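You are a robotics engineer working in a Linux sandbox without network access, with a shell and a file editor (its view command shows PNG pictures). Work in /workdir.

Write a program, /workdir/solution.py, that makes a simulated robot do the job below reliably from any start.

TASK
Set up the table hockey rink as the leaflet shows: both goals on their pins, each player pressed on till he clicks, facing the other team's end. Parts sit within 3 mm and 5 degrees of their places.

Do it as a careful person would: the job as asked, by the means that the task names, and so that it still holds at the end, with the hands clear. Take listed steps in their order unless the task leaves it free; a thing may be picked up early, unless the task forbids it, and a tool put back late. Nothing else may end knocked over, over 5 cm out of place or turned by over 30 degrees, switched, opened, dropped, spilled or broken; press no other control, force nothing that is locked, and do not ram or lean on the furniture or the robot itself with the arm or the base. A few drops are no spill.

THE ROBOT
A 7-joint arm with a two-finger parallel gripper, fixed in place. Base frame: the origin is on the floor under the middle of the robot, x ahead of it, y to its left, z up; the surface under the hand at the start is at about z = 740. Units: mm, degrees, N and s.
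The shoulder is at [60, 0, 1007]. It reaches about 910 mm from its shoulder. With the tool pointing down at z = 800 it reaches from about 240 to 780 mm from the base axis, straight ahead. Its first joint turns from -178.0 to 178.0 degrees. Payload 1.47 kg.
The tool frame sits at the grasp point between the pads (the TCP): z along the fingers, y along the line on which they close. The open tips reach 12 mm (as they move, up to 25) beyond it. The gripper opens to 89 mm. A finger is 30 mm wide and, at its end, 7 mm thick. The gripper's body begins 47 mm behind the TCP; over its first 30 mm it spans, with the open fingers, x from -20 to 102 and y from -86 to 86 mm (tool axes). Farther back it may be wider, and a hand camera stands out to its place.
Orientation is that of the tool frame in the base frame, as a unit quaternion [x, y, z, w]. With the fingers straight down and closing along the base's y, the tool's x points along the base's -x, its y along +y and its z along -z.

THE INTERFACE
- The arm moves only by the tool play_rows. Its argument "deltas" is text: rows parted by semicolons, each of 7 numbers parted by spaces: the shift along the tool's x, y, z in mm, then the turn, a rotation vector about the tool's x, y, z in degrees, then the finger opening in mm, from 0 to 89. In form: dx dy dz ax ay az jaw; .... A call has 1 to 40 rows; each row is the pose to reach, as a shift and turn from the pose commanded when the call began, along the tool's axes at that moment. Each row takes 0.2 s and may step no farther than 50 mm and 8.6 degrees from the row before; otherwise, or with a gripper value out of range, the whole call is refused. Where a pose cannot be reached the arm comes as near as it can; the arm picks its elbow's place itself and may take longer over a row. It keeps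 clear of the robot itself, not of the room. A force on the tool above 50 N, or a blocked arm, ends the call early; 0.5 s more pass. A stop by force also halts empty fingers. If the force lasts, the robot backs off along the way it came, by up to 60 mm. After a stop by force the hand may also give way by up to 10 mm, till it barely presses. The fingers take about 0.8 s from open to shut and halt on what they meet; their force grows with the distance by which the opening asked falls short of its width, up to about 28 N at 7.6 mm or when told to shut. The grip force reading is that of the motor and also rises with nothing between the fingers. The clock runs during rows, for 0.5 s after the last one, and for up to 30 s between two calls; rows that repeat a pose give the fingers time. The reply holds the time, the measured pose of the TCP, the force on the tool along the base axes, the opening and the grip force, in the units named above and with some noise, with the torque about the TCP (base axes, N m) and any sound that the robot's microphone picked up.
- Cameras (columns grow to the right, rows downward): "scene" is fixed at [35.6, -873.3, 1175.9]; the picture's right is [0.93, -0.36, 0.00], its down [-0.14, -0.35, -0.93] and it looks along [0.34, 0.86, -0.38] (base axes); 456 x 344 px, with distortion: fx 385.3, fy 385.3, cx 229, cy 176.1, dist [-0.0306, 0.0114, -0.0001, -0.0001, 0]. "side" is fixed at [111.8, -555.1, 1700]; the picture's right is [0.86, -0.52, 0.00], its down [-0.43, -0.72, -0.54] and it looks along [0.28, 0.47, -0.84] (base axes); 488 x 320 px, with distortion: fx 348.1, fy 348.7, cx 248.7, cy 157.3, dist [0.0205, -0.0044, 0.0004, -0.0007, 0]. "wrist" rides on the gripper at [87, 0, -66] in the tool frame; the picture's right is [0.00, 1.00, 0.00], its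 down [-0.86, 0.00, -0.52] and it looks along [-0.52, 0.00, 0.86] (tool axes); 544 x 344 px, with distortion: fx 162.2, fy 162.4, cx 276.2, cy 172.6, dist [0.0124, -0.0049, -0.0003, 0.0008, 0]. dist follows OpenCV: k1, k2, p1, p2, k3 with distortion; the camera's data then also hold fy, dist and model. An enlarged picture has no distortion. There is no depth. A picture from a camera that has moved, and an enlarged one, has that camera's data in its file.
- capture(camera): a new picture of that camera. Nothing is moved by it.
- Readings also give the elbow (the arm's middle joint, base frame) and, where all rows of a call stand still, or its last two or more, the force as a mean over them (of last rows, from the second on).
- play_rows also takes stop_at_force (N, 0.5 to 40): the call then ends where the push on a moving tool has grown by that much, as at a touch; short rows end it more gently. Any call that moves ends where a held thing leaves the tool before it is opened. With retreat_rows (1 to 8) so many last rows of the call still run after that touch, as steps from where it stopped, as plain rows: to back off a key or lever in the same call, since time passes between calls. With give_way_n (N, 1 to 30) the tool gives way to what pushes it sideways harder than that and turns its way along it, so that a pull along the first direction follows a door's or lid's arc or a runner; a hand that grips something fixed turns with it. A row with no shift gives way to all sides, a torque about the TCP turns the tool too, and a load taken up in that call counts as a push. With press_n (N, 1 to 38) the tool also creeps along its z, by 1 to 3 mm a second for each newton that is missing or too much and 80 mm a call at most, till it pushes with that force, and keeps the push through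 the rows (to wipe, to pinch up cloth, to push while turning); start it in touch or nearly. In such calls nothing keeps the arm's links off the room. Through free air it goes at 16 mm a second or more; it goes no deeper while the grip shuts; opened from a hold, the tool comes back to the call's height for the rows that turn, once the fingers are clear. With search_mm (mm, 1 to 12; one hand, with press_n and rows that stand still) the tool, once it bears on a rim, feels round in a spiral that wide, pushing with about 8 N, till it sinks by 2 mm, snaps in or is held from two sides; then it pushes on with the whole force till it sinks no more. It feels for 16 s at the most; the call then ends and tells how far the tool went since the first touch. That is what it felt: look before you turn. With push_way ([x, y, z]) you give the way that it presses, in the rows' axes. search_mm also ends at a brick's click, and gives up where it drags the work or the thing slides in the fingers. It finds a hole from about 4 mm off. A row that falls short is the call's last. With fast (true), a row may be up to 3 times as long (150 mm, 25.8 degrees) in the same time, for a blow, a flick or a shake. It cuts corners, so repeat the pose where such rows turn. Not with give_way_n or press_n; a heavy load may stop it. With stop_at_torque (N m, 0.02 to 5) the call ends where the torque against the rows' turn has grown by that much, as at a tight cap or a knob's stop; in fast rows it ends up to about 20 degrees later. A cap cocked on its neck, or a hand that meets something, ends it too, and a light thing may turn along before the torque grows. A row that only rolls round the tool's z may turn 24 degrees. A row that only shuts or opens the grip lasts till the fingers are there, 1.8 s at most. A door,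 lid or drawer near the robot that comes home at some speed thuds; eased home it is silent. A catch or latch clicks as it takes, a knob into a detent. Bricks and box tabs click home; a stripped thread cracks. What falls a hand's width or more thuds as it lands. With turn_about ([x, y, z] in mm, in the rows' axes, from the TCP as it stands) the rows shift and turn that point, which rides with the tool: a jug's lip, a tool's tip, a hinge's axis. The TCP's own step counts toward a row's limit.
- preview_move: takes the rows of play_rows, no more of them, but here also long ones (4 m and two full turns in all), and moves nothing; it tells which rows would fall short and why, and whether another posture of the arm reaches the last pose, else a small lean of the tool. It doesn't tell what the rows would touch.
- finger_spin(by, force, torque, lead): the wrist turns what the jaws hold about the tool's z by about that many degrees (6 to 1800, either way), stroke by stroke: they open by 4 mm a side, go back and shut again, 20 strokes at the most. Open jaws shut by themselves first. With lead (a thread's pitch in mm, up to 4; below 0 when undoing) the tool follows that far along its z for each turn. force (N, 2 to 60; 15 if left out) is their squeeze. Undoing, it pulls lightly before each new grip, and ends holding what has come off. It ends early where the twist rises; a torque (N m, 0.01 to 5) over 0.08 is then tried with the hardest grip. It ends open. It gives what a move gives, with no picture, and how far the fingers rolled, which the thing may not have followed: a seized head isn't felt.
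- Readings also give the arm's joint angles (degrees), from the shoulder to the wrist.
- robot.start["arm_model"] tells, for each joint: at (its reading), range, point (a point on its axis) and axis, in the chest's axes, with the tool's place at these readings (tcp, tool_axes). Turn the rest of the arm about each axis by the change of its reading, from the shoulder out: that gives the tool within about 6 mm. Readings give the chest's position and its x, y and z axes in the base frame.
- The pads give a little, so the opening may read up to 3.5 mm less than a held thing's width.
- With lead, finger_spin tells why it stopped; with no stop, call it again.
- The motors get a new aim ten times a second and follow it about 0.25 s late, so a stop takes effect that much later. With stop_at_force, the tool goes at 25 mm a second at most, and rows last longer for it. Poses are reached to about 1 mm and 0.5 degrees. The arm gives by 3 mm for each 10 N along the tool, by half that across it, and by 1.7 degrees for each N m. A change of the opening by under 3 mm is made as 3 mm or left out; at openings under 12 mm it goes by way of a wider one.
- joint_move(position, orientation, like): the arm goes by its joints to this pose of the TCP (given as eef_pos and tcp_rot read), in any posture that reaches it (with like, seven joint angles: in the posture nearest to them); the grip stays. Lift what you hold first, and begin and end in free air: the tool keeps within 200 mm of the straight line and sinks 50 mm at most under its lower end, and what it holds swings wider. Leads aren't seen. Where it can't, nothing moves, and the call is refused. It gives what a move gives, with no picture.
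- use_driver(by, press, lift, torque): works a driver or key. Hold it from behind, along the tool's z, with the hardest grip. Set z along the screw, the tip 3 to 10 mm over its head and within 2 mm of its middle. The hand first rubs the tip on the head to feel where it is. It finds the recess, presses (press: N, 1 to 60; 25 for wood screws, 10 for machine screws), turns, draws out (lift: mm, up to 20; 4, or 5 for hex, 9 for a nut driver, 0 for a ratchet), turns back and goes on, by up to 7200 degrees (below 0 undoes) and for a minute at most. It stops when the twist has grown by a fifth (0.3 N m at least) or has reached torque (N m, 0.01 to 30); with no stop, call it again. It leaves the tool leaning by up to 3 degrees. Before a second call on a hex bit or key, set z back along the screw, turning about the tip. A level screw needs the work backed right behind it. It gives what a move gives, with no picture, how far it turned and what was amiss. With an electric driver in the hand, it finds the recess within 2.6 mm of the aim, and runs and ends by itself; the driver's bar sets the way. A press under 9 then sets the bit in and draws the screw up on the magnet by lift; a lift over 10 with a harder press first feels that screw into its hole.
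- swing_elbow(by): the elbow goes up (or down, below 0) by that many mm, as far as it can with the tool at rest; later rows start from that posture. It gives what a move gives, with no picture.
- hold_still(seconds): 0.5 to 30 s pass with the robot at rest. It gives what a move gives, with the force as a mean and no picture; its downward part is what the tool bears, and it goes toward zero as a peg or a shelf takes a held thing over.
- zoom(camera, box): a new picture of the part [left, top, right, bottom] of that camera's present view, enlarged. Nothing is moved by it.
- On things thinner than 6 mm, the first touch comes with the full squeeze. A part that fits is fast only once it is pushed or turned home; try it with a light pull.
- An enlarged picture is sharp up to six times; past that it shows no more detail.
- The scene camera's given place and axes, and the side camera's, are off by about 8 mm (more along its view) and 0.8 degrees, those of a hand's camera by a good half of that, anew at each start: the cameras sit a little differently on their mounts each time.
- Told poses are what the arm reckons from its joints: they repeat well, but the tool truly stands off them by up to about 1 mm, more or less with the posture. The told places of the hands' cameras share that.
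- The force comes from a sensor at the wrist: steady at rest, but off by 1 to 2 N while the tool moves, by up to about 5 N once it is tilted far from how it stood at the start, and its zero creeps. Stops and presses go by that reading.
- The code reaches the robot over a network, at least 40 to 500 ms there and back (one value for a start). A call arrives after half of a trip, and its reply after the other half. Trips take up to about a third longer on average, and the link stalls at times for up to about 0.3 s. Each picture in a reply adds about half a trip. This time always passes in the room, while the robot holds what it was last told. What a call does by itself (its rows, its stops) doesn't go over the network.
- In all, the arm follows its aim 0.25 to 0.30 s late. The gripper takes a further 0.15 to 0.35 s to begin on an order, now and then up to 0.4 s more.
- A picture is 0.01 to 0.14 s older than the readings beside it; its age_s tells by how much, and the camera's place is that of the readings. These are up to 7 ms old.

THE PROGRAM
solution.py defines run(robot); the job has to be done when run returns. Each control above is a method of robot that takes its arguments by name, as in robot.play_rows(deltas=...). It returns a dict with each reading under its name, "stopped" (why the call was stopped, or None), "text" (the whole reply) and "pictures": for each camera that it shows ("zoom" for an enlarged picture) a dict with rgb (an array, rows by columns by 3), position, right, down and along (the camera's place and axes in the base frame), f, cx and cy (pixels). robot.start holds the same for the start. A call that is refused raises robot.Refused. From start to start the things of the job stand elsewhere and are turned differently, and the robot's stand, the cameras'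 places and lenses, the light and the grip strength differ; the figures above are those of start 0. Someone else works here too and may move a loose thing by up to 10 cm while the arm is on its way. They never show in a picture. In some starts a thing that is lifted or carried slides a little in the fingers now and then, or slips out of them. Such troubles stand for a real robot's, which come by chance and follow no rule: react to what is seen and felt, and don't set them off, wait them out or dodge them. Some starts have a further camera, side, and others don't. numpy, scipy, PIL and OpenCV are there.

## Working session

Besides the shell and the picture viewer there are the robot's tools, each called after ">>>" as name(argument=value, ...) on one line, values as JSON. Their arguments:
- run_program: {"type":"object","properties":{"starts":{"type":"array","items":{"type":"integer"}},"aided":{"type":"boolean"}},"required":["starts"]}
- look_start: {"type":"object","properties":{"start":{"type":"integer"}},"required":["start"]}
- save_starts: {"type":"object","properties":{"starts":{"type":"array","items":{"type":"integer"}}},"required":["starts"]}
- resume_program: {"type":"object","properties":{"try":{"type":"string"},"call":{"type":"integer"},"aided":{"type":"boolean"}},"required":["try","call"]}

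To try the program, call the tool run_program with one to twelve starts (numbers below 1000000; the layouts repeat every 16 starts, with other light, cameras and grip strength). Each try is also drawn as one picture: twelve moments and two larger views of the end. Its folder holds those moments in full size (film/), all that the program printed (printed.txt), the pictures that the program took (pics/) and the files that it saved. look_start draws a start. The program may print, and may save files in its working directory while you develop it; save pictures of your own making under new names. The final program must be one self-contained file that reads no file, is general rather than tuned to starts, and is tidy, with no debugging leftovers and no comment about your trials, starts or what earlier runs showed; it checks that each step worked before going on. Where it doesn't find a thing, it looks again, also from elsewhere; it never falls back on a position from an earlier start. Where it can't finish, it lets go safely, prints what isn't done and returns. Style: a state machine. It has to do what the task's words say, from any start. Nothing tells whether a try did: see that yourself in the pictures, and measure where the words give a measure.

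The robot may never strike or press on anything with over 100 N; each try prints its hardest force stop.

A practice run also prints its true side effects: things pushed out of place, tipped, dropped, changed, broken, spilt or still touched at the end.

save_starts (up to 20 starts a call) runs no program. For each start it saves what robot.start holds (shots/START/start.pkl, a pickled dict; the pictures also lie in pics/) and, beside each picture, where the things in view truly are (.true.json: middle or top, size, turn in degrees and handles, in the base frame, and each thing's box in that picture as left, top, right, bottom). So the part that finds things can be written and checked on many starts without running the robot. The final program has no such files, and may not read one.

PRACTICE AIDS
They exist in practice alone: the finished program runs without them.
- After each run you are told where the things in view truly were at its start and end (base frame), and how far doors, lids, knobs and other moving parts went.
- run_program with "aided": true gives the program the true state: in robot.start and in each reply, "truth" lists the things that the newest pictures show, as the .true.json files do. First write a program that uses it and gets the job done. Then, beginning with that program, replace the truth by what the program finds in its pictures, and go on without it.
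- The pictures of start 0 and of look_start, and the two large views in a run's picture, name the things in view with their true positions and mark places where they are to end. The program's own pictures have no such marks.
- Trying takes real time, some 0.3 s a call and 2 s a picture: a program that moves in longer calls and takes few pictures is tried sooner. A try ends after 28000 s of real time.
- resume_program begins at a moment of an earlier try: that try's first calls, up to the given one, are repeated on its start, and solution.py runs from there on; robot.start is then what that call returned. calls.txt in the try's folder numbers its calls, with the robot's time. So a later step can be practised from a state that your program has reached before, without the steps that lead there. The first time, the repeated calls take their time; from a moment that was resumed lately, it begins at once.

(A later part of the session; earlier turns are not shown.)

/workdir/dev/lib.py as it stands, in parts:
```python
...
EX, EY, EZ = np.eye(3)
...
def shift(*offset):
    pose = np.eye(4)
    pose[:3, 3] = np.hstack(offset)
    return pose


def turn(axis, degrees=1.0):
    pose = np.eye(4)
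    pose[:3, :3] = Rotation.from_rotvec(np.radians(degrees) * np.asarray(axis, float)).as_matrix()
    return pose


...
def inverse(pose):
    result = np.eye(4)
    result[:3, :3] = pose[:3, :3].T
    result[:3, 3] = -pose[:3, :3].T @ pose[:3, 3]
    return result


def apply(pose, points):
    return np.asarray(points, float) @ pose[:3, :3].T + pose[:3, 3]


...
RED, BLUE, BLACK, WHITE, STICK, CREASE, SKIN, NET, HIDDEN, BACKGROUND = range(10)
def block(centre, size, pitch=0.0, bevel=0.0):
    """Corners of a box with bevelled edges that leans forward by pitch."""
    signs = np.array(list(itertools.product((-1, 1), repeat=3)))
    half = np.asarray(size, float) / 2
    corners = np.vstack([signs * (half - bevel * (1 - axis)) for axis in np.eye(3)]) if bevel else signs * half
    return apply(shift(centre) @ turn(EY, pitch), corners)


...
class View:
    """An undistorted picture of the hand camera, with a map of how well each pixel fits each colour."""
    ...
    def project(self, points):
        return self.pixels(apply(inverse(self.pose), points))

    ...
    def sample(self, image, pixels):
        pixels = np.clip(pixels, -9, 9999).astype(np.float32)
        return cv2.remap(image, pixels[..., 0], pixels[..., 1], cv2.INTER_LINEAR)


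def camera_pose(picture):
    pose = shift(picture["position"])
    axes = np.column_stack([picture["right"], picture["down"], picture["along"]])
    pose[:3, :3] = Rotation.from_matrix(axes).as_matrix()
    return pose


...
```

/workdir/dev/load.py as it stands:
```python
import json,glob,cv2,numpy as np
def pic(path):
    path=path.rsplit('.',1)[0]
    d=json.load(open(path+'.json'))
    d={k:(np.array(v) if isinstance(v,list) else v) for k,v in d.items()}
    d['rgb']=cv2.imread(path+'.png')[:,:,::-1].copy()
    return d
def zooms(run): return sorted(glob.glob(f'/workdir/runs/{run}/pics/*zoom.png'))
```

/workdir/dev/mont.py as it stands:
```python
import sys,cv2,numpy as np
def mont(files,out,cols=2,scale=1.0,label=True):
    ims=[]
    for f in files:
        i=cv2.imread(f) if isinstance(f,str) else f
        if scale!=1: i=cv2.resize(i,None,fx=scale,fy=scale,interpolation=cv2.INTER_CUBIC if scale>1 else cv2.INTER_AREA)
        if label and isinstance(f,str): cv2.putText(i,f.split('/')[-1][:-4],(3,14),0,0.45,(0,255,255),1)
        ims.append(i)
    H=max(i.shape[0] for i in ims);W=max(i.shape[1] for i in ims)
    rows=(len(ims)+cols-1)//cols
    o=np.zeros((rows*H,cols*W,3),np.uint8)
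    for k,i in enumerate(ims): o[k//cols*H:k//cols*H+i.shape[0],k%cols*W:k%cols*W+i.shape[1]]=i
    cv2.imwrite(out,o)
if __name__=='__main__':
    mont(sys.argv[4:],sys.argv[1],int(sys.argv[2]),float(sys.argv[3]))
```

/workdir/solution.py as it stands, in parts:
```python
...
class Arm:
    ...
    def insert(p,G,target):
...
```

```bash
cd /workdir; D=$(ls -d runs/* | tail -1); cut -c1-220 $D/printed.txt;  python3 dev/mont.py v/a.png 5 0.62 $D/pics/*zoom.png
```

```text
seen [347.87 334.14 762.54] [-0. -0.  1.] 1.0
down 13.4 [345.1 337.7 782.4] w 88.8 F [ 0.05 -0.17  0.39] None []
shut 15.7 [345.2 337.6 782.6] w 66.0 F [ 0.   -0.21  0.56] None []
lift 17.7 [344.5 337.6 832.3] w 66.0 F [-0.1  -0.31  0.35] None []
inhand [ 0.49  0.62 -0.36 -0.2  -0.5   0.17] 0.66
inhand [-0.47  0.34 -0.11  0.16 -0.25 -0.27] 0.7
err [-0.39  0.94 -0.13  0.15 -0.5  -0.25]
in 16.8 28.7 [493.  178.2 834. ] w 66.0 F [ 0.41 -0.08 -0.09] None []
in 14.8 30.1 [492.9 178.4 832. ] w 66.0 F [ 0.16 -0.5  -0.32] None []
in 12.9 31.5 [493.1 178.6 830.1] w 66.0 F [-0.05 -0.19 -0.2 ] None []
in 10.6 32.9 [493.2 178.4 827.8] w 66.0 F [ 0.41 -0.36  0.06] None []
in 8.6 34.3 [493.1 178.4 825.8] w 66.0 F [ 0.74 -0.04  0.13] None []
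in 6.5 35.7 [492.4 179.1 823.7] w 66.0 F [0.37 0.33 0.18] None []
in 4.6 37.0 [493.  179.4 821.8] w 66.0 F [-0.44  1.6   0.56] None []
in 3.1 38.4 [492.5 179.2 820.3] w 66.0 F [0.21 2.23 1.02] None []
in 0.4 39.8 [492.6 179.1 817.6] w 66.0 F [0.44 1.02 0.72] None []
in -0.6 41.1 [492.7 179.4 816.6] w 66.0 F [-0.13  0.29  2.86] None []
in -0.7 42.5 [492.6 179.4 816.5] w 66.0 F [-0.61  0.88  6.54] None []
in -0.7 43.9 [492.8 179.6 816.5] w 66.0 F [-2.61  0.11 10.38] stopped in row 3: the force on the tool changed by as much as was asked; the commanded pose now lies on the row's line, as far along as the tool got ["stopped
press 10 -0.8 46.3 [493.3 179.7 816.4] w 66.0 F [-3.62 -1.75  9.36] None []
press 20 -1.1 48.6 [493.4 179.7 816.1] w 66.0 F [-8.43 -4.16 19.62] None []
press 30 -3.3 51.0 [493.1 180.5 813.9] w 66.0 F [-12.04  -5.46  28.26] None []
press 38 -23.4 53.9 [494.1 182.6 793.8] w 66.0 F [-10.88  -2.4   28.09] stopped in row 8: the force on the tool passed its limit at 50 N (the readings are from after the stop); the commanded pose is now the measured one 
inhand [ 3.22 -2.31  7.68 -4.69  0.81  4.34] 0.16
open 56.5 [494.1 182.7 793.8] w 79.9 F [ 0.08 -0.58  0.37] None ['stops so far: 1, the hardest at 50 N']
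placed [-0.12  1.04 -0.51 -0.21 -0.28 -0.46] 0.8212413787841797
seen [585.92 453.22 754.99] [0.28 0.96 0.03] 0.82
down 76.5 [575.6 432.  771.7] w 49.9 F [ 0.01 -0.39 -0.28] None ['stops so far: 1, the hardest at 50 N']
shut 78.7 [575.6 432.  771.8] w 21.6 F [-0.08 -0.32 -0.13] None ['stops so far: 1, the hardest at 50 N']
lift 80.7 [575.2 432.3 821.3] w 21.6 F [-0.07 -0.8   0.24] None ['stops so far: 1, the hardest at 50 N']
inhand [-1.17 -0.51 -2.12  0.32  3.32 -6.02] 0.35
[2.4, 92.3, 77.2, 48.6, -20.1, 104.9, -105.4]
inhand [-0.35  0.18  1.04  0.69  0.22 -0.38] 0.5
set -0.4 97.0 [437.8 412.8 796.3] w 21.6 F [0.7 0.3 1.4] stopped in row 8: the force on the tool changed by as much as was asked; the commanded pose now lies on the row's line, as far along as the tool got ['stops so far
seen [419.46 413.47 771.61] [-0. -0.  1.] 0.75
down 118.4 [419.4 418.9 794.8] w 50.4 F [ 0.43 -0.02  0.5 ] None ['stops so far: 1, the hardest at 50 N']
shut 120.6 [419.4 419.  795. ] w 24.5 F [0.43 0.03 0.63] None ['stops so far: 1, the hardest at 50 N']
lift 122.6 [419.8 418.3 844.9] w 24.5 F [ 0.38 -0.2   0.41] None ['stops so far: 1, the hardest at 50 N']
inhand [ 0.16 -0.64  0.33  0.02  0.06 -0.58] 0.6
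inhand [-0.03  0.31 -0.8   0.1  -0.43  0.19] 0.52
err [ 0.31 -0.11 -0.49 -0.27 -0.08 -0.24]
in 17.6 134.3 [541.7  62.8 847.2] w 24.5 F [ 0.53 -0.52  0.28] None ['stops so far: 1, the hardest at 50 N']
in 15.5 135.8 [541.7  62.8 845.1] w 24.5 F [ 0.61 -0.44  0.34] None ['stops so far: 1, the hardest at 50 N']
in 13.5 137.1 [541.7  62.8 843.1] w 24.5 F [ 0.52 -0.49  0.52] None ['stops so far: 1, the hardest at 50 N']
in 11.5 138.6 [541.6  62.8 841.1] w 24.5 F [ 0.51 -0.15  0.63] None ['stops so far: 1, the hardest at 50 N']
in 9.3 139.9 [541.8  62.8 838.9] w 24.5 F [ 0.64 -0.25  0.49] None ['stops so far: 1, the hardest at 50 N']
in 7.0 141.3 [542.1  62.7 836.6] w 24.5 F [ 0.48 -0.21  0.48] None ['stops so far: 1, the hardest at 50 N']
in 5.2 142.7 [541.8  62.7 834.8] w 24.5 F [ 0.28 -0.47  0.44] None ['stops so far: 1, the hardest at 50 N']
in 3.3 144.0 [542.2  62.8 832.9] w 24.5 F [ 0.08 -0.39  0.42] None ['stops so far: 1, the hardest at 50 N']
in 1.1 145.4 [542.3  62.8 830.7] w 24.5 F [ 0.35 -0.28  0.28] None ['stops so far: 1, the hardest at 50 N']
in 0.8 146.8 [542.6  62.9 830.4] w 24.5 F [-0.45 -0.1   4.14] None ['stops so far: 1, the hardest at 50 N']
in 0.7 148.1 [542.9  62.7 830.3] w 24.5 F [-2.68  0.79  8.7 ] None ['stops so far: 1, the hardest at 50 N']
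in 0.7 149.5 [542.9  62.8 830.3] w 24.5 F [-3.04 -0.41 11.31] None ['stops so far: 1, the hardest at 50 N']
press 10 0.7 151.8 [542.8  62.8 830.3] w 24.5 F [-2.34  0.17 10.  ] None ['stops so far: 1, the hardest at 50 N']
press 20 -0.9 154.2 [543.2  62.3 828.7] w 24.5 F [-6.13  0.94 18.48] None ['heard: snap', 'stops so far: 1, the hardest at 50 N']
press 30 -14.0 156.6 [543.3  62.4 815.6] w 24.5 F [-8.97  0.44 23.13] None ['stops so far: 1, the hardest at 50 N']
press 38 -27.5 158.9 [543.   62.2 802.1] w 25.2 F [-12.7    0.71  31.16] None ['stops so far: 1, the hardest at 50 N']
inhand [ 6.55 -1.13 13.79  1.81  5.56  4.18] 0.1
open 162.2 [542.8  62.3 802.2] w 38.9 F [ 0.34 -0.33  0.36] None ['stops so far: 1, the hardest at 50 N']
placed [-0.09  0.49  0.44 -0.12  0.05  0.49] 0.6603901386260986
seen [549.47 320.75 752.26] [ 0.06 -1.    0.05] 0.72
down 179.6 [552.1 344.2 770.7] w 49.7 F [0.56 0.02 0.34] None ['stops so far: 1, the hardest at 50 N']
shut 181.8 [552.7 344.2 771.2] w 16.8 F [0.48 0.01 0.85] None ['stops so far: 1, the hardest at 50 N']
lift 183.7 [552.4 344.2 821.7] w 16.8 F [ 0.36 -0.22  0.41] None ['stops so far: 1, the hardest at 50 N']
inhand [-3.07  1.94 -9.53 -1.8   8.58  4.57] 0.2
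[74.5, 84.8, -65.3, 23.4, 5.7, 116.4, 99.9]
inhand [-1.27 -3.19  9.14 -1.13 -1.34 -0.25] 0.34
set 75.6 198.7 [476.  412.  871.4] w 16.8 F [ 0.6  0.4 -0.1] None ['out of reach, approached as far as the arm can: row 15 (row 15: the arm is stretched; short by 3.0 mm and 0.0 degrees)', 'stops so far: 1, the hardest a
seen [506.17 384.86 771.66] [0. 0. 1.] 0.0
down 222.7 [507.5 383.4 795.3] w 49.7 F [ 0.68 -0.01  0.62] None ['stops so far: 1, the hardest at 50 N']
shut 225.3 [507.5 383.4 795.3] w 0.0 F [0.66 0.   0.66] None ['stops so far: 1, the hardest at 50 N']
lift 227.2 [507.8 383.7 845.7] w 0.0 F [ 0.4  -0.39  0.48] None ['stops so far: 1, the hardest at 50 N']
inhand [-11.48   1.91 -27.56   0.16  -9.83   0.01] 0.05
inhand [-3.37  2.29 -6.59  4.06 -6.88 -5.26] 0.09
err [-0.15  0.   -0.17  0.08 -0.42 -0.03]
in 16.6 240.0 [ 485.4 -137.2  872.5] w 0.0 F [ 0.69 -0.21  0.44] None ['stops so far: 1, the hardest at 50 N']
in 14.7 241.4 [ 485.5 -137.   870.6] w 0.0 F [ 0.27 -0.21  0.11] None ['stops so far: 1, the hardest at 50 N']
in 12.7 242.8 [ 485.7 -137.1  868.6] w 0.0 F [ 0.48 -0.17  0.54] None ['stops so far: 1, the hardest at 50 N']
in 10.8 244.1 [ 485.6 -137.4  866.7] w 0.0 F [ 0.49 -0.26  0.39] None ['stops so far: 1, the hardest at 50 N']
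in 8.6 245.5 [ 485.7 -137.5  864.5] w 0.0 F [ 0.78 -0.33  0.47] None ['stops so far: 1, the hardest at 50 N']
in 6.9 246.9 [ 485.8 -137.2  862.8] w 0.0 F [ 0.74 -0.37  0.55] None ['stops so far: 1, the hardest at 50 N']
in 4.7 248.3 [ 485.6 -137.4  860.6] w 0.0 F [ 0.81 -0.27  0.36] None ['stops so far: 1, the hardest at 50 N']
in 2.8 249.7 [ 486.2 -136.7  858.7] w 0.0 F [ 0.57 -0.19  0.19] None ['stops so far: 1, the hardest at 50 N']
in 0.9 251.0 [ 485.6 -137.2  856.8] w 0.0 F [0.67 0.   0.22] None ['stops so far: 1, the hardest at 50 N']
in -1.6 252.4 [ 485.8 -137.2  854.3] w 0.0 F [0.74 0.03 0.28] None ['stops so far: 1, the hardest at 50 N']
in -3.5 253.8 [ 485.9 -137.2  852.4] w 0.0 F [ 0.64 -0.22  0.41] None ['stops so far: 1, the hardest at 50 N']
in -5.6 255.2 [ 485.9 -137.2  850.3] w 0.0 F [ 0.51 -0.34  0.28] None ['stops so far: 1, the hardest at 50 N']
press 10 -35.8 257.6 [ 489.7 -145.7  820.1] w 0.0 F [ 0.65 -0.12  0.47] None ['stops so far: 1, the hardest at 50 N']
press 20 -54.1 259.9 [ 492.8 -151.6  801.8] w 0.0 F [-3.57  2.33 11.35] None ['stops so far: 1, the hardest at 50 N']
press 30 -54.1 262.3 [ 492.8 -151.7  801.8] w 0.0 F [-10.54   6.46  27.78] None ['stops so far: 1, the hardest at 50 N']
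press 38 -54.2 264.7 [ 493.  -151.7  801.7] w 0.0 F [-15.19   8.13  35.69] None ['stops so far: 1, the hardest at 50 N']
inhand [-5.34 -0.21 -7.42  0.94  1.69 -4.97] 0.03
open 267.6 [ 494.4 -152.1  803. ] w 13.7 F [0.7  0.08 3.24] None ['stops so far: 1, the hardest at 50 N']
placed [-0.01  0.1  -0.93 -0.05  0.    1.99] 0.0821371078491211
```

View /workdir/v/a.png

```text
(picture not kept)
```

```bash
cd /workdir; cat > /tmp/o.py <<'EOF'
import sys,pickle; sys.path.insert(0,'/workdir/dev')
from lib import *
from load import *
from mont import mont
mount=np.load('dev/mount15.npy'); RINK=shift(491.34,-20.14,774.4)@turn(EZ,-90.32)
st=pickle.load(open('shots/15/start.pkl','rb'))
T=shift(st['eef_pos']); T[:3,:3]=Rotation.from_quat(st['tcp_rot']).as_matrix(); CAM=inverse(T)@camera_pose(st['pictures']['wrist'])
def wire(im,v,P,col=(0,255,0)):
    uv=v.project(P)
    for i in range(8):
        for b in (1,2,4):
            if not i&b: cv2.line(im,tuple(np.clip(uv[i],-5e3,5e3).astype(int).tolist()),tuple(np.clip(uv[i|b],-5e3,5e3).astype(int).tolist()),col,1)
def bx(x0,x1,y0,y1,z0,z1): return block(((x0+x1)/2,(y0+y1)/2,(z0+z1)/2),(x1-x0,y1-y0,z1-z0))
def load(p):
    c=pic(p); return View(c,mount),(255*(c['rgb'][:,:,::-1]/255.)**0.6).astype(np.uint8)
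ims=[]
for p,w in (('runs/007_start15/pics/151_zoom.png',0),('runs/007_start15/pics/129_zoom.png',17.5),('runs/006_start15/pics/019_zoom.png',89)):
    v,im=load(p); tool=v.told@inverse(CAM); tip=12+np.sqrt(54.7**2-(35-(89-w)/2)**2)-42
    for b in (bx(-15,15,w/2,w/2+7,tip-17,tip),bx(-15,15,w/2,w/2+15,tip-45,tip-17),bx(-20,20,w/2,w/2+30,tip-65,tip-45)): wire(im,v,apply(tool,b))
    ims.append(im)
for n in (6,9,38):
    v,im=load(f'runs/006_start15/pics/{n:03d}_zoom.png')
    wire(im,v,apply(RINK,bx(-240,240,-135,135,-34.3,19.7)))
    for s in (1,-1):
        for y in (-90,-30,30,90): wire(im,v,apply(RINK,bx(s*256,s*290,y-6,y+6,-24,-12)),(0,255,255))
    ims.append(im)
LF=shift(771,61,740)@turn(EZ,-83)
for n in (19,27,38):
    v,im=load(f'runs/006_start15/pics/{n:03d}_zoom.png')
    wire(im,v,apply(LF@shift(0,-96,0)@turn(EX,-27),bx(-210,210,0,2,0,297)))
    ims.append(im)
mont(ims,'v/a.png',3)
EOF
python3 /tmp/o.py
```

```text
(no output)
```

View /workdir/v/a.png

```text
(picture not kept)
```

```bash
cd /workdir; cat > /tmp/o.py <<'EOF'
import sys,pickle,json; sys.path.insert(0,'/workdir/dev')
from lib import *
from load import *
np.set_printoptions(precision=2,suppress=True,linewidth=160)
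mount=np.load('dev/mount15.npy'); RINK=shift(491.34,-20.14,774.4)@turn(EZ,-90.32)
ys=np.arange(-140,140,0.5)
for z in (-24,-17,-10):
  for n,x,c in ((4,-280,RED),(6,-280,RED),(9,280,BLUE)):
    v=View(pic(f'runs/006_start15/pics/{n:03d}_zoom.png'),mount)
    m=v.sample(v.maps[c],v.project(apply(RINK,np.c_[np.full_like(ys,x),ys,np.full_like(ys,z)]))[None])[0]>0.5
    e=ys[1:][np.diff(m.astype(int))!=0]; print(z,n,(e[::2][:len(e)//2]+e[1::2])/2,np.diff(e)[::2])
for s in list(range(16))+[16,32,100,1001,5003]:
    st=pickle.load(open(f'shots/{s}/start.pkl','rb')); v=View(st['pictures']['wrist'],np.eye(4))
    t=[t for t in json.load(open(f'shots/{s}/pics/000_wrist.true.json'))['things'] if 'rink' in t['name']][0]
    R=shift(t['centre'][0],t['centre'][1],774)@turn(EZ,t['yaw'])
    g=np.array([(x,y,0) for x in range(-200,201,20) for y in range(-100,101,20)])
    def med(P):
        c=v.sample(v.rgb,v.project(apply(R,P))[None])[0]; c=c[(c.max(1)>30)&(c.max(1)<250)]; return np.median(c,0)
    ice=med(g); wood=med(np.array([(x,y,-34) for x in (-340,-320,320,340) for y in range(-100,101,20)]))
    print(s,ice.round(),ice/ice.mean(),wood.round(),wood/ice*ice.mean()/wood.mean())
EOF
python3 /tmp/o.py
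```

```text
-24 4 [] []
-24 6 [-53.5  -1.5  50. ] [13. 13. 13.]
-24 9 [-103.25  -53.25   -1.5    50.5 ] [13.5 12.5 12.  12. ]
-17 4 [-50.5   -0.25  49.75] [13.  12.5 12.5]
-17 6 [-50.25   0.    50.25] [12.5 12.  12.5]
-17 9 [-98.5 -50.    0.   50.5] [13. 12. 11. 12.]
-10 4 [-46.     3.25  52.25] [13.  12.5 12.5]
-10 6 [-47.     1.75  50.5 ] [12.  11.5 12. ]
-10 9 [-94.   -47.25   1.75  50.5 ] [13.  11.5 10.5 11. ]
0 [239. 236. 236.] [1.01 1.   0.99] [193. 158. 108.] [1.25 1.03 0.71]
1 [235. 232. 230.] [1.01 1.   0.99] [187. 149. 105.] [1.25 1.02 0.72]
2 [229. 232. 233.] [0.99 1.   1.01] [192. 165. 135.] [1.18 1.   0.82]
3 [219. 216. 212.] [1.02 1.   0.98] [169. 128.  82.] [1.32 1.01 0.66]
4 [232. 224. 220.] [1.03 1.   0.98] [210. 179. 133.] [1.17 1.03 0.78]
5 [217. 229. 232.] [0.96 1.01 1.03] [202. 171. 135.] [1.24 1.   0.78]
6 [237. 238. 242.] [0.99 1.   1.01] [187. 151. 116.] [1.25 1.   0.76]
7 [235. 230. 228.] [1.02 1.   0.99] [174. 136.  96.] [1.26 1.01 0.72]
8 [209. 212. 224.] [0.97 0.99 1.04] [214. 182. 133.] [1.25 1.05 0.72]
9 [203. 209. 212.] [0.98 1.   1.02] [159. 135. 102.] [1.23 1.02 0.76]
10 [225. 228. 228.] [0.99 1.01 1.  ] [170. 141.  99.] [1.26 1.02 0.72]
11 [228. 232. 238.] [0.98 1.   1.02] [185. 153. 118.] [1.24 1.01 0.76]
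12 [222. 223. 218.] [1.   1.01 0.99] [179. 144.  91.] [1.29 1.03 0.67]
13 [230. 224. 241.] [0.99 0.97 1.04] [181. 151. 111.] [1.24 1.06 0.72]
14 [217. 220. 225.] [0.98 1.   1.02] [144. 116.  86.] [1.27 1.   0.73]
15 [224. 230. 239.] [0.97 1.   1.03] [203. 183. 139.] [1.19 1.05 0.77]
16 [227. 221. 223.] [1.02 0.99 1.  ] [213. 168. 122.] [1.25 1.01 0.73]
32 [213. 225. 241.] [0.94 1.   1.06] [168. 147. 112.] [1.26 1.04 0.74]
100 [198. 193. 217.] [0.98 0.95 1.07] [188. 167. 131.] [1.19 1.08 0.75]
1001 [218. 211. 220.] [1.01 0.98 1.02] [203. 151. 102.] [1.33 1.02 0.66]
5003 [241. 235. 230.] [1.02 1.   0.98] [191. 148.  98.] [1.28 1.02 0.69]
```

```bash
cd /workdir; ls; ls src dev runs; cat src/00_head.py src/10_geometry.py src/20_shapes.py src/25_kit.py
```

```text
dev
pics
runs
shots
solution.py
src
start0
v
dev:
base.py
build.sh
fit_g.pkl
fit_p.pkl
fitrink.py
fitshape.py
lib.py
load.py
mont.py
mount15.npy
tsearch.py

runs:
002_start0
003_start0
005_start0
006_start15
007_start15

src:
00_head.py
10_geometry.py
20_shapes.py
25_kit.py
30_view.py
35_search.py
40_arm.py
"""Sets up a table hockey rink: goals, goalies, red skaters, blue skaters, in the leaflet's order."""

import itertools
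from dataclasses import dataclass, field

import cv2
import numpy as np
from scipy.optimize import least_squares
from scipy.spatial import ConvexHull, cKDTree
from scipy.spatial.transform import Rotation

# ---------------------------------------------------------------- rigid transforms

EX, EY, EZ = np.eye(3)


def unit(v):
    v = np.asarray(v, float)
    return v / np.linalg.norm(v)


def wrap(angle):
    return (angle + 180.0) % 360.0 - 180.0


def heading(v):
    return np.degrees(np.arctan2(v[1], v[0]))


def angle_between(a, b):
    return np.degrees(np.arccos(np.clip(unit(a) @ unit(b), -1.0, 1.0)))


def shift(*offset):
    pose = np.eye(4)
    pose[:3, 3] = np.hstack(offset)
    return pose


def turn(axis, degrees=1.0):
    pose = np.eye(4)
    pose[:3, :3] = Rotation.from_rotvec(np.radians(degrees) * np.asarray(axis, float)).as_matrix()
    return pose


def from_steps(steps):
    """Pose from a shift in mm and a rotation vector in degrees."""
    return shift(steps[:3]) @ turn(steps[3:6])


def to_steps(pose):
    return np.r_[pose[:3, 3], Rotation.from_matrix(pose[:3, :3]).as_rotvec(degrees=True)]


def inverse(pose):
    result = np.eye(4)
    result[:3, :3] = pose[:3, :3].T
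    result[:3, 3] = -pose[:3, :3].T @ pose[:3, 3]
    return result


def apply(pose, points):
    return np.asarray(points, float) @ pose[:3, :3].T + pose[:3, 3]


def at(pose, position):
    """The same orientation at another position."""
    result = pose.copy()
    result[:3, 3] = position
    return result


def raised(pose, by):
    return shift(0, 0, by) @ pose


def ramp(value, zero, one):
    return np.clip((value - zero) / (one - zero), 0.0, 1.0)


# ---------------------------------------------------------------- shapes

RED, BLUE, BLACK, WHITE, STICK, CREASE, SKIN, NET, HIDDEN, BACKGROUND = range(10)


def block(centre, size, pitch=0.0, bevel=0.0):
    """Corners of a box with bevelled edges that leans forward by pitch."""
    signs = np.array(list(itertools.product((-1, 1), repeat=3)))
    half = np.asarray(size, float) / 2
    corners = np.vstack([signs * (half - bevel * (1 - axis)) for axis in np.eye(3)]) if bevel else signs * half
    return apply(shift(centre) @ turn(EY, pitch), corners)


def rod(start, end, radius, sides=12):
    start, end = np.asarray(start, float), np.asarray(end, float)
    along = unit(end - start)
    first = unit(np.cross(along, EY if abs(along[1]) < 0.9 else EX))
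    angles = 2 * np.pi * (np.arange(sides) + 0.5) / sides
    ring = radius * (np.outer(np.cos(angles), first) + np.outer(np.sin(angles), np.cross(along, first)))
    return np.vstack([start + ring, end + ring])


def ball(centre, radius, count=90):
    k = np.arange(count) + 0.5
    height, angle = 1 - 2 * k / count, np.pi * (1 + 5 ** 0.5) * k
    across = np.sqrt(1 - height ** 2)
    return centre + radius * np.column_stack([across * np.cos(angle), across * np.sin(angle), height])


class Shape:
    """A rigid thing made of coloured convex solids, each given as (colour, corners)."""

    def __init__(self, solids):
        self.solids = solids
        self.colours = np.array([colour for colour, _ in solids])
        self.corners = np.vstack([corners for _, corners in solids])
        self.middle = (self.corners.min(0) + self.corners.max(0)) / 2
        planes = [np.unique(ConvexHull(corners).equations.round(5), axis=0) for _, corners in solids]
        self.planes = np.vstack(planes).astype(np.float32)
        self.first_plane = np.cumsum([0] + [len(p) for p in planes[:-1]])

    def depths(self, eye, targets):
        """Where each ray from eye (0) through a target (1) enters each solid; inf if it misses."""
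        slope = (targets - eye).astype(np.float32) @ self.planes[:, :3].T
        crossing = -(self.planes[:, :3] @ eye.astype(np.float32) + self.planes[:, 3]) / (slope + 1e-9)
        enter = np.maximum.reduceat(np.where(slope < 0, crossing, -np.inf), self.first_plane, axis=1)
        leave = np.minimum.reduceat(np.where(slope >= 0, crossing, np.inf), self.first_plane, axis=1)
        return np.where((enter < leave) & (leave > 0), enter, np.inf)

    def edges(self, in_camera, spacing=1.2):
        """Visible outline points, a step outward from each, and the colours inside and outside."""
        eye = inverse(in_camera)[:3, 3]
        points, outward, owner = [], [], []
        for index, (_, corners) in enumerate(self.solids):
            seen = apply(in_camera, corners)
            if seen[:, 2].min() < 5:
                return np.zeros((0, 3)), np.zeros((0, 3)), np.zeros(0, int), np.zeros(0, int)
            flat = seen[:, :2] / seen[:, 2:] * seen[:, 2].mean()
            hull = cv2.convexHull(flat.astype(np.float32), returnPoints=False)[:, 0]
            following = np.roll(hull, -1)
            lengths = np.linalg.norm(flat[following] - flat[hull], axis=1)
            ends = np.cumsum(lengths)
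            marks = np.arange(spacing / 2, ends[-1], spacing)
            side = np.searchsorted(ends, marks)
            a, b = corners[hull[side]], corners[following[side]]
            normal = np.cross(b - a, a - eye)
            points.append(b + (a - b) * ((ends[side] - marks) / lengths[side])[:, None])
            outward.append(normal / np.linalg.norm(normal, axis=1, keepdims=True))
            owner.append(np.full(len(marks), index))
        points, outward, owner = np.vstack(points), np.vstack(outward), np.concatenate(owner)
        inside = self.depths(eye, points - 0.15 * outward)
        keep = (inside.argmin(1) == owner) & np.isfinite(inside.min(1))
        points, outward, inner = points[keep], outward[keep], self.colours[owner[keep]]
        outside = self.depths(eye, points + 0.6 * outward)
        outer = np.where(np.isfinite(outside.min(1)), self.colours[outside.argmin(1)], BACKGROUND)
        keep = (inner != outer) & (inner != HIDDEN) & (outer != HIDDEN)
        return points[keep], outward[keep], inner[keep], outer[keep]


class Markings:
    """Flat convex patches (colour, outline) in the plane z = 0; later ones cover earlier ones."""

    def __init__(self, patches, spacing=2.5):
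        self.patches = patches
        self.middle = np.zeros(3)
        points, outward, colours = [], [], []
        for index, (colour, outline) in enumerate(patches):
            covers = [other.astype(np.float32) for _, other in patches[index + 1:]]
            for a, b in zip(outline, np.roll(outline, -1, axis=0)):
                count = max(1, round(np.linalg.norm(b - a) / spacing))
                for point in a + np.outer((np.arange(count) + 0.5) / count, b - a):
                    if all(cv2.pointPolygonTest(cover, tuple(point), True) < -2 for cover in covers):
                        points.append(np.r_[point, 0])
                        outward.append(unit([b[1] - a[1], a[0] - b[0], 0]))
                        colours.append(colour)
        self.points, self.outward, self.colours = np.array(points), np.array(outward), np.array(colours)

    def edges(self, in_camera):
        keep = apply(in_camera, self.points)[:, 2] > 20
        along = np.cross(EZ, self.outward[keep])
        normal = np.cross(along, inverse(in_camera)[:3, 3] - self.points[keep])
        normal /= np.linalg.norm(normal, axis=1, keepdims=True)
        return self.points[keep], normal, self.colours[keep], np.full(keep.sum(), BACKGROUND)


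def disc(x, y, radius, sides=24):
    angles = 2 * np.pi * np.arange(sides) / sides
    return np.column_stack([x + radius * np.cos(angles), y + radius * np.sin(angles)])


def strip(x0, x1, y0, y1):
    return np.array([(x0, y0), (x1, y0), (x1, y1), (x0, y1)], float)


# ---------------------------------------------------------------- the kit (mm; x is the way a part faces)

ICE_HEIGHT = 34.3
GOAL_LINE, POST_SPREAD, GOALIE_LINE = 180.0, 32.0, 158.0
RED_SKATER_PINS = ((85.0, 98.0), (-85.0, 50.0), (-35.0, -15.0))
RED_SKATER_SLOTS = ((0.0, 190.0), (-150.0, -30.0), (-90.0, -12.0))
PLAYER_HEIGHT = 63.0


def rink_markings():
    """The print on the ice; red defends the end at negative x."""
    lines, tops = [(RED, strip(-2, 2, -120, 120))], []
    for side, team in ((1, RED), (-1, BLUE)):
        lines += [(CREASE, side * disc(-177.5, 0, 37, 48)), (BLUE, side * strip(60, 64, -120, 120)),
                  (RED, side * strip(-GOAL_LINE - 1.15, -GOAL_LINE + 1.15, -120, 120))]
        tops.append((BLACK, side * strip(-GOALIE_LINE - 1.9, -GOALIE_LINE + 1.9, -22, 22)))
        for (_, y), (x0, x1) in zip(RED_SKATER_PINS, RED_SKATER_SLOTS):
            tops.append((BLACK, side * strip(x0, x1, y - 1.9, y + 1.9)))
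        tops += [(team, side * disc(x, y, 8)) for x, y in RED_SKATER_PINS + ((-GOALIE_LINE, 0),)]
        tops += [(BLACK, side * disc(-GOAL_LINE, y, 5.1, 12)) for y in (POST_SPREAD, -POST_SPREAD)]
    return Markings(lines + tops)


def player_shape(team, goalie):
    solids = [(BLACK, rod((0, 0, 0), (0, 0, 3.8), 10.8, 20)), (BLACK, rod((0, 0, 3), (0, 0, 18), 6.1)),
              (BLACK, block((0, 0, 22.5), (12.2, 18.5, 11), bevel=2.1)),
              (team, block((-0.2, 0, 38.8), (13, 20, 21.4), bevel=2.4)),
              (WHITE, block((-0.2, 0, 32.4), (14.6, 20.9, 3), bevel=0.8)),
              (WHITE if goalie else team, ball((0, 0, 56.7), 6.5)), (SKIN, ball((2, 0, 54.6), 5.9, 40))]
    for shoulder, elbow, wrist in (((-0.5, -10.1, 45.8), (5.5, -9.6, 38.6), (10.9, -3, 29.7)),
                                   ((-0.5, 9.5, 46), (4.9, 11.4, 37.4), (11, 2.9, 36))):
        solids += [(team, rod(shoulder, elbow, 2.9, 8)), (team, rod(elbow, wrist, 2.9, 8))]
    if goalie:
        solids += [(WHITE, block((8.8, y, 14.8), (5.8, 9.2, 21.5), bevel=1.2)) for y in (-5, 5)]
        solids += [(STICK, rod((11.3, 4.1, 38.5), (16.7, -7.8, 5.9), 1.1, 6)),
                   (STICK, block((17.4, 0, 4.4), (1.8, 19, 6)))]
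    else:
        for y in (-5.2, 5.2):
            solids += [(team, rod((0, y, 3), (0, y, 18), 3.6, 10)), (WHITE, rod((0, y, 9.3), (0, y, 11.6), 4, 10))]
        solids += [(STICK, rod((11, 4.2, 38.9), (24.5, -8.4, 2.6), 1.1, 6)),
                   (STICK, block((24.1, -0.7, 3.6), (1.8, 15.4, 4.6)))]
    return Shape(solids)


def goal_shape():
    solids = [(RED, rod((0, -POST_SPREAD, 41.4), (0, POST_SPREAD, 41.4), 3.1)),
              (RED, block((-34, 0, 1.6), (2.8, 66, 3))),
              (NET, block((-17.1, 0, 41.8), (34.2, 64.6, 1.2))), (NET, block((-33.6, 0, 22.7), (1.2, 64.6, 39.4)))]
    for y in (-POST_SPREAD, POST_SPREAD):
        solids += [(RED, rod((0, y, 10), (0, y, 44), 3.5)), (RED, rod((0, y, 0.3), (0, y, 14.4), 5)),
                   (RED, block((-17, y, 1.6), (34, 2.8, 3))), (NET, block((-17.1, 0.99 * y, 22.7), (34.2, 1.2, 39.4)))]
    return Shape(solids)


@dataclass(eq=False)
class Kind:
    name: str
    colour: int
    shape: Shape
    attitudes: list

    @property
    def is_goal(self):
        return self.name == "goal"


def make_kinds():
    player_attitudes = [np.eye(4)] + [turn(EY, 90) @ turn(EZ, roll) for roll in range(0, 360, 45)]
    goal_attitudes = [turn(EY, a) for a in (0, 90, 180, 270)] + [turn(EX, a) for a in (90, 270)]
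    kinds = [Kind("goal", RED, goal_shape(), goal_attitudes)]
    for team, colour in (("red", RED), ("blue", BLUE)):
        kinds += [Kind(f"{team} {role}", colour, player_shape(colour, role == "goalie"), player_attitudes)
                  for role in ("goalie", "skater")]
    return {kind.name: kind for kind in kinds}


KINDS = make_kinds()
MARKINGS = rink_markings()
```

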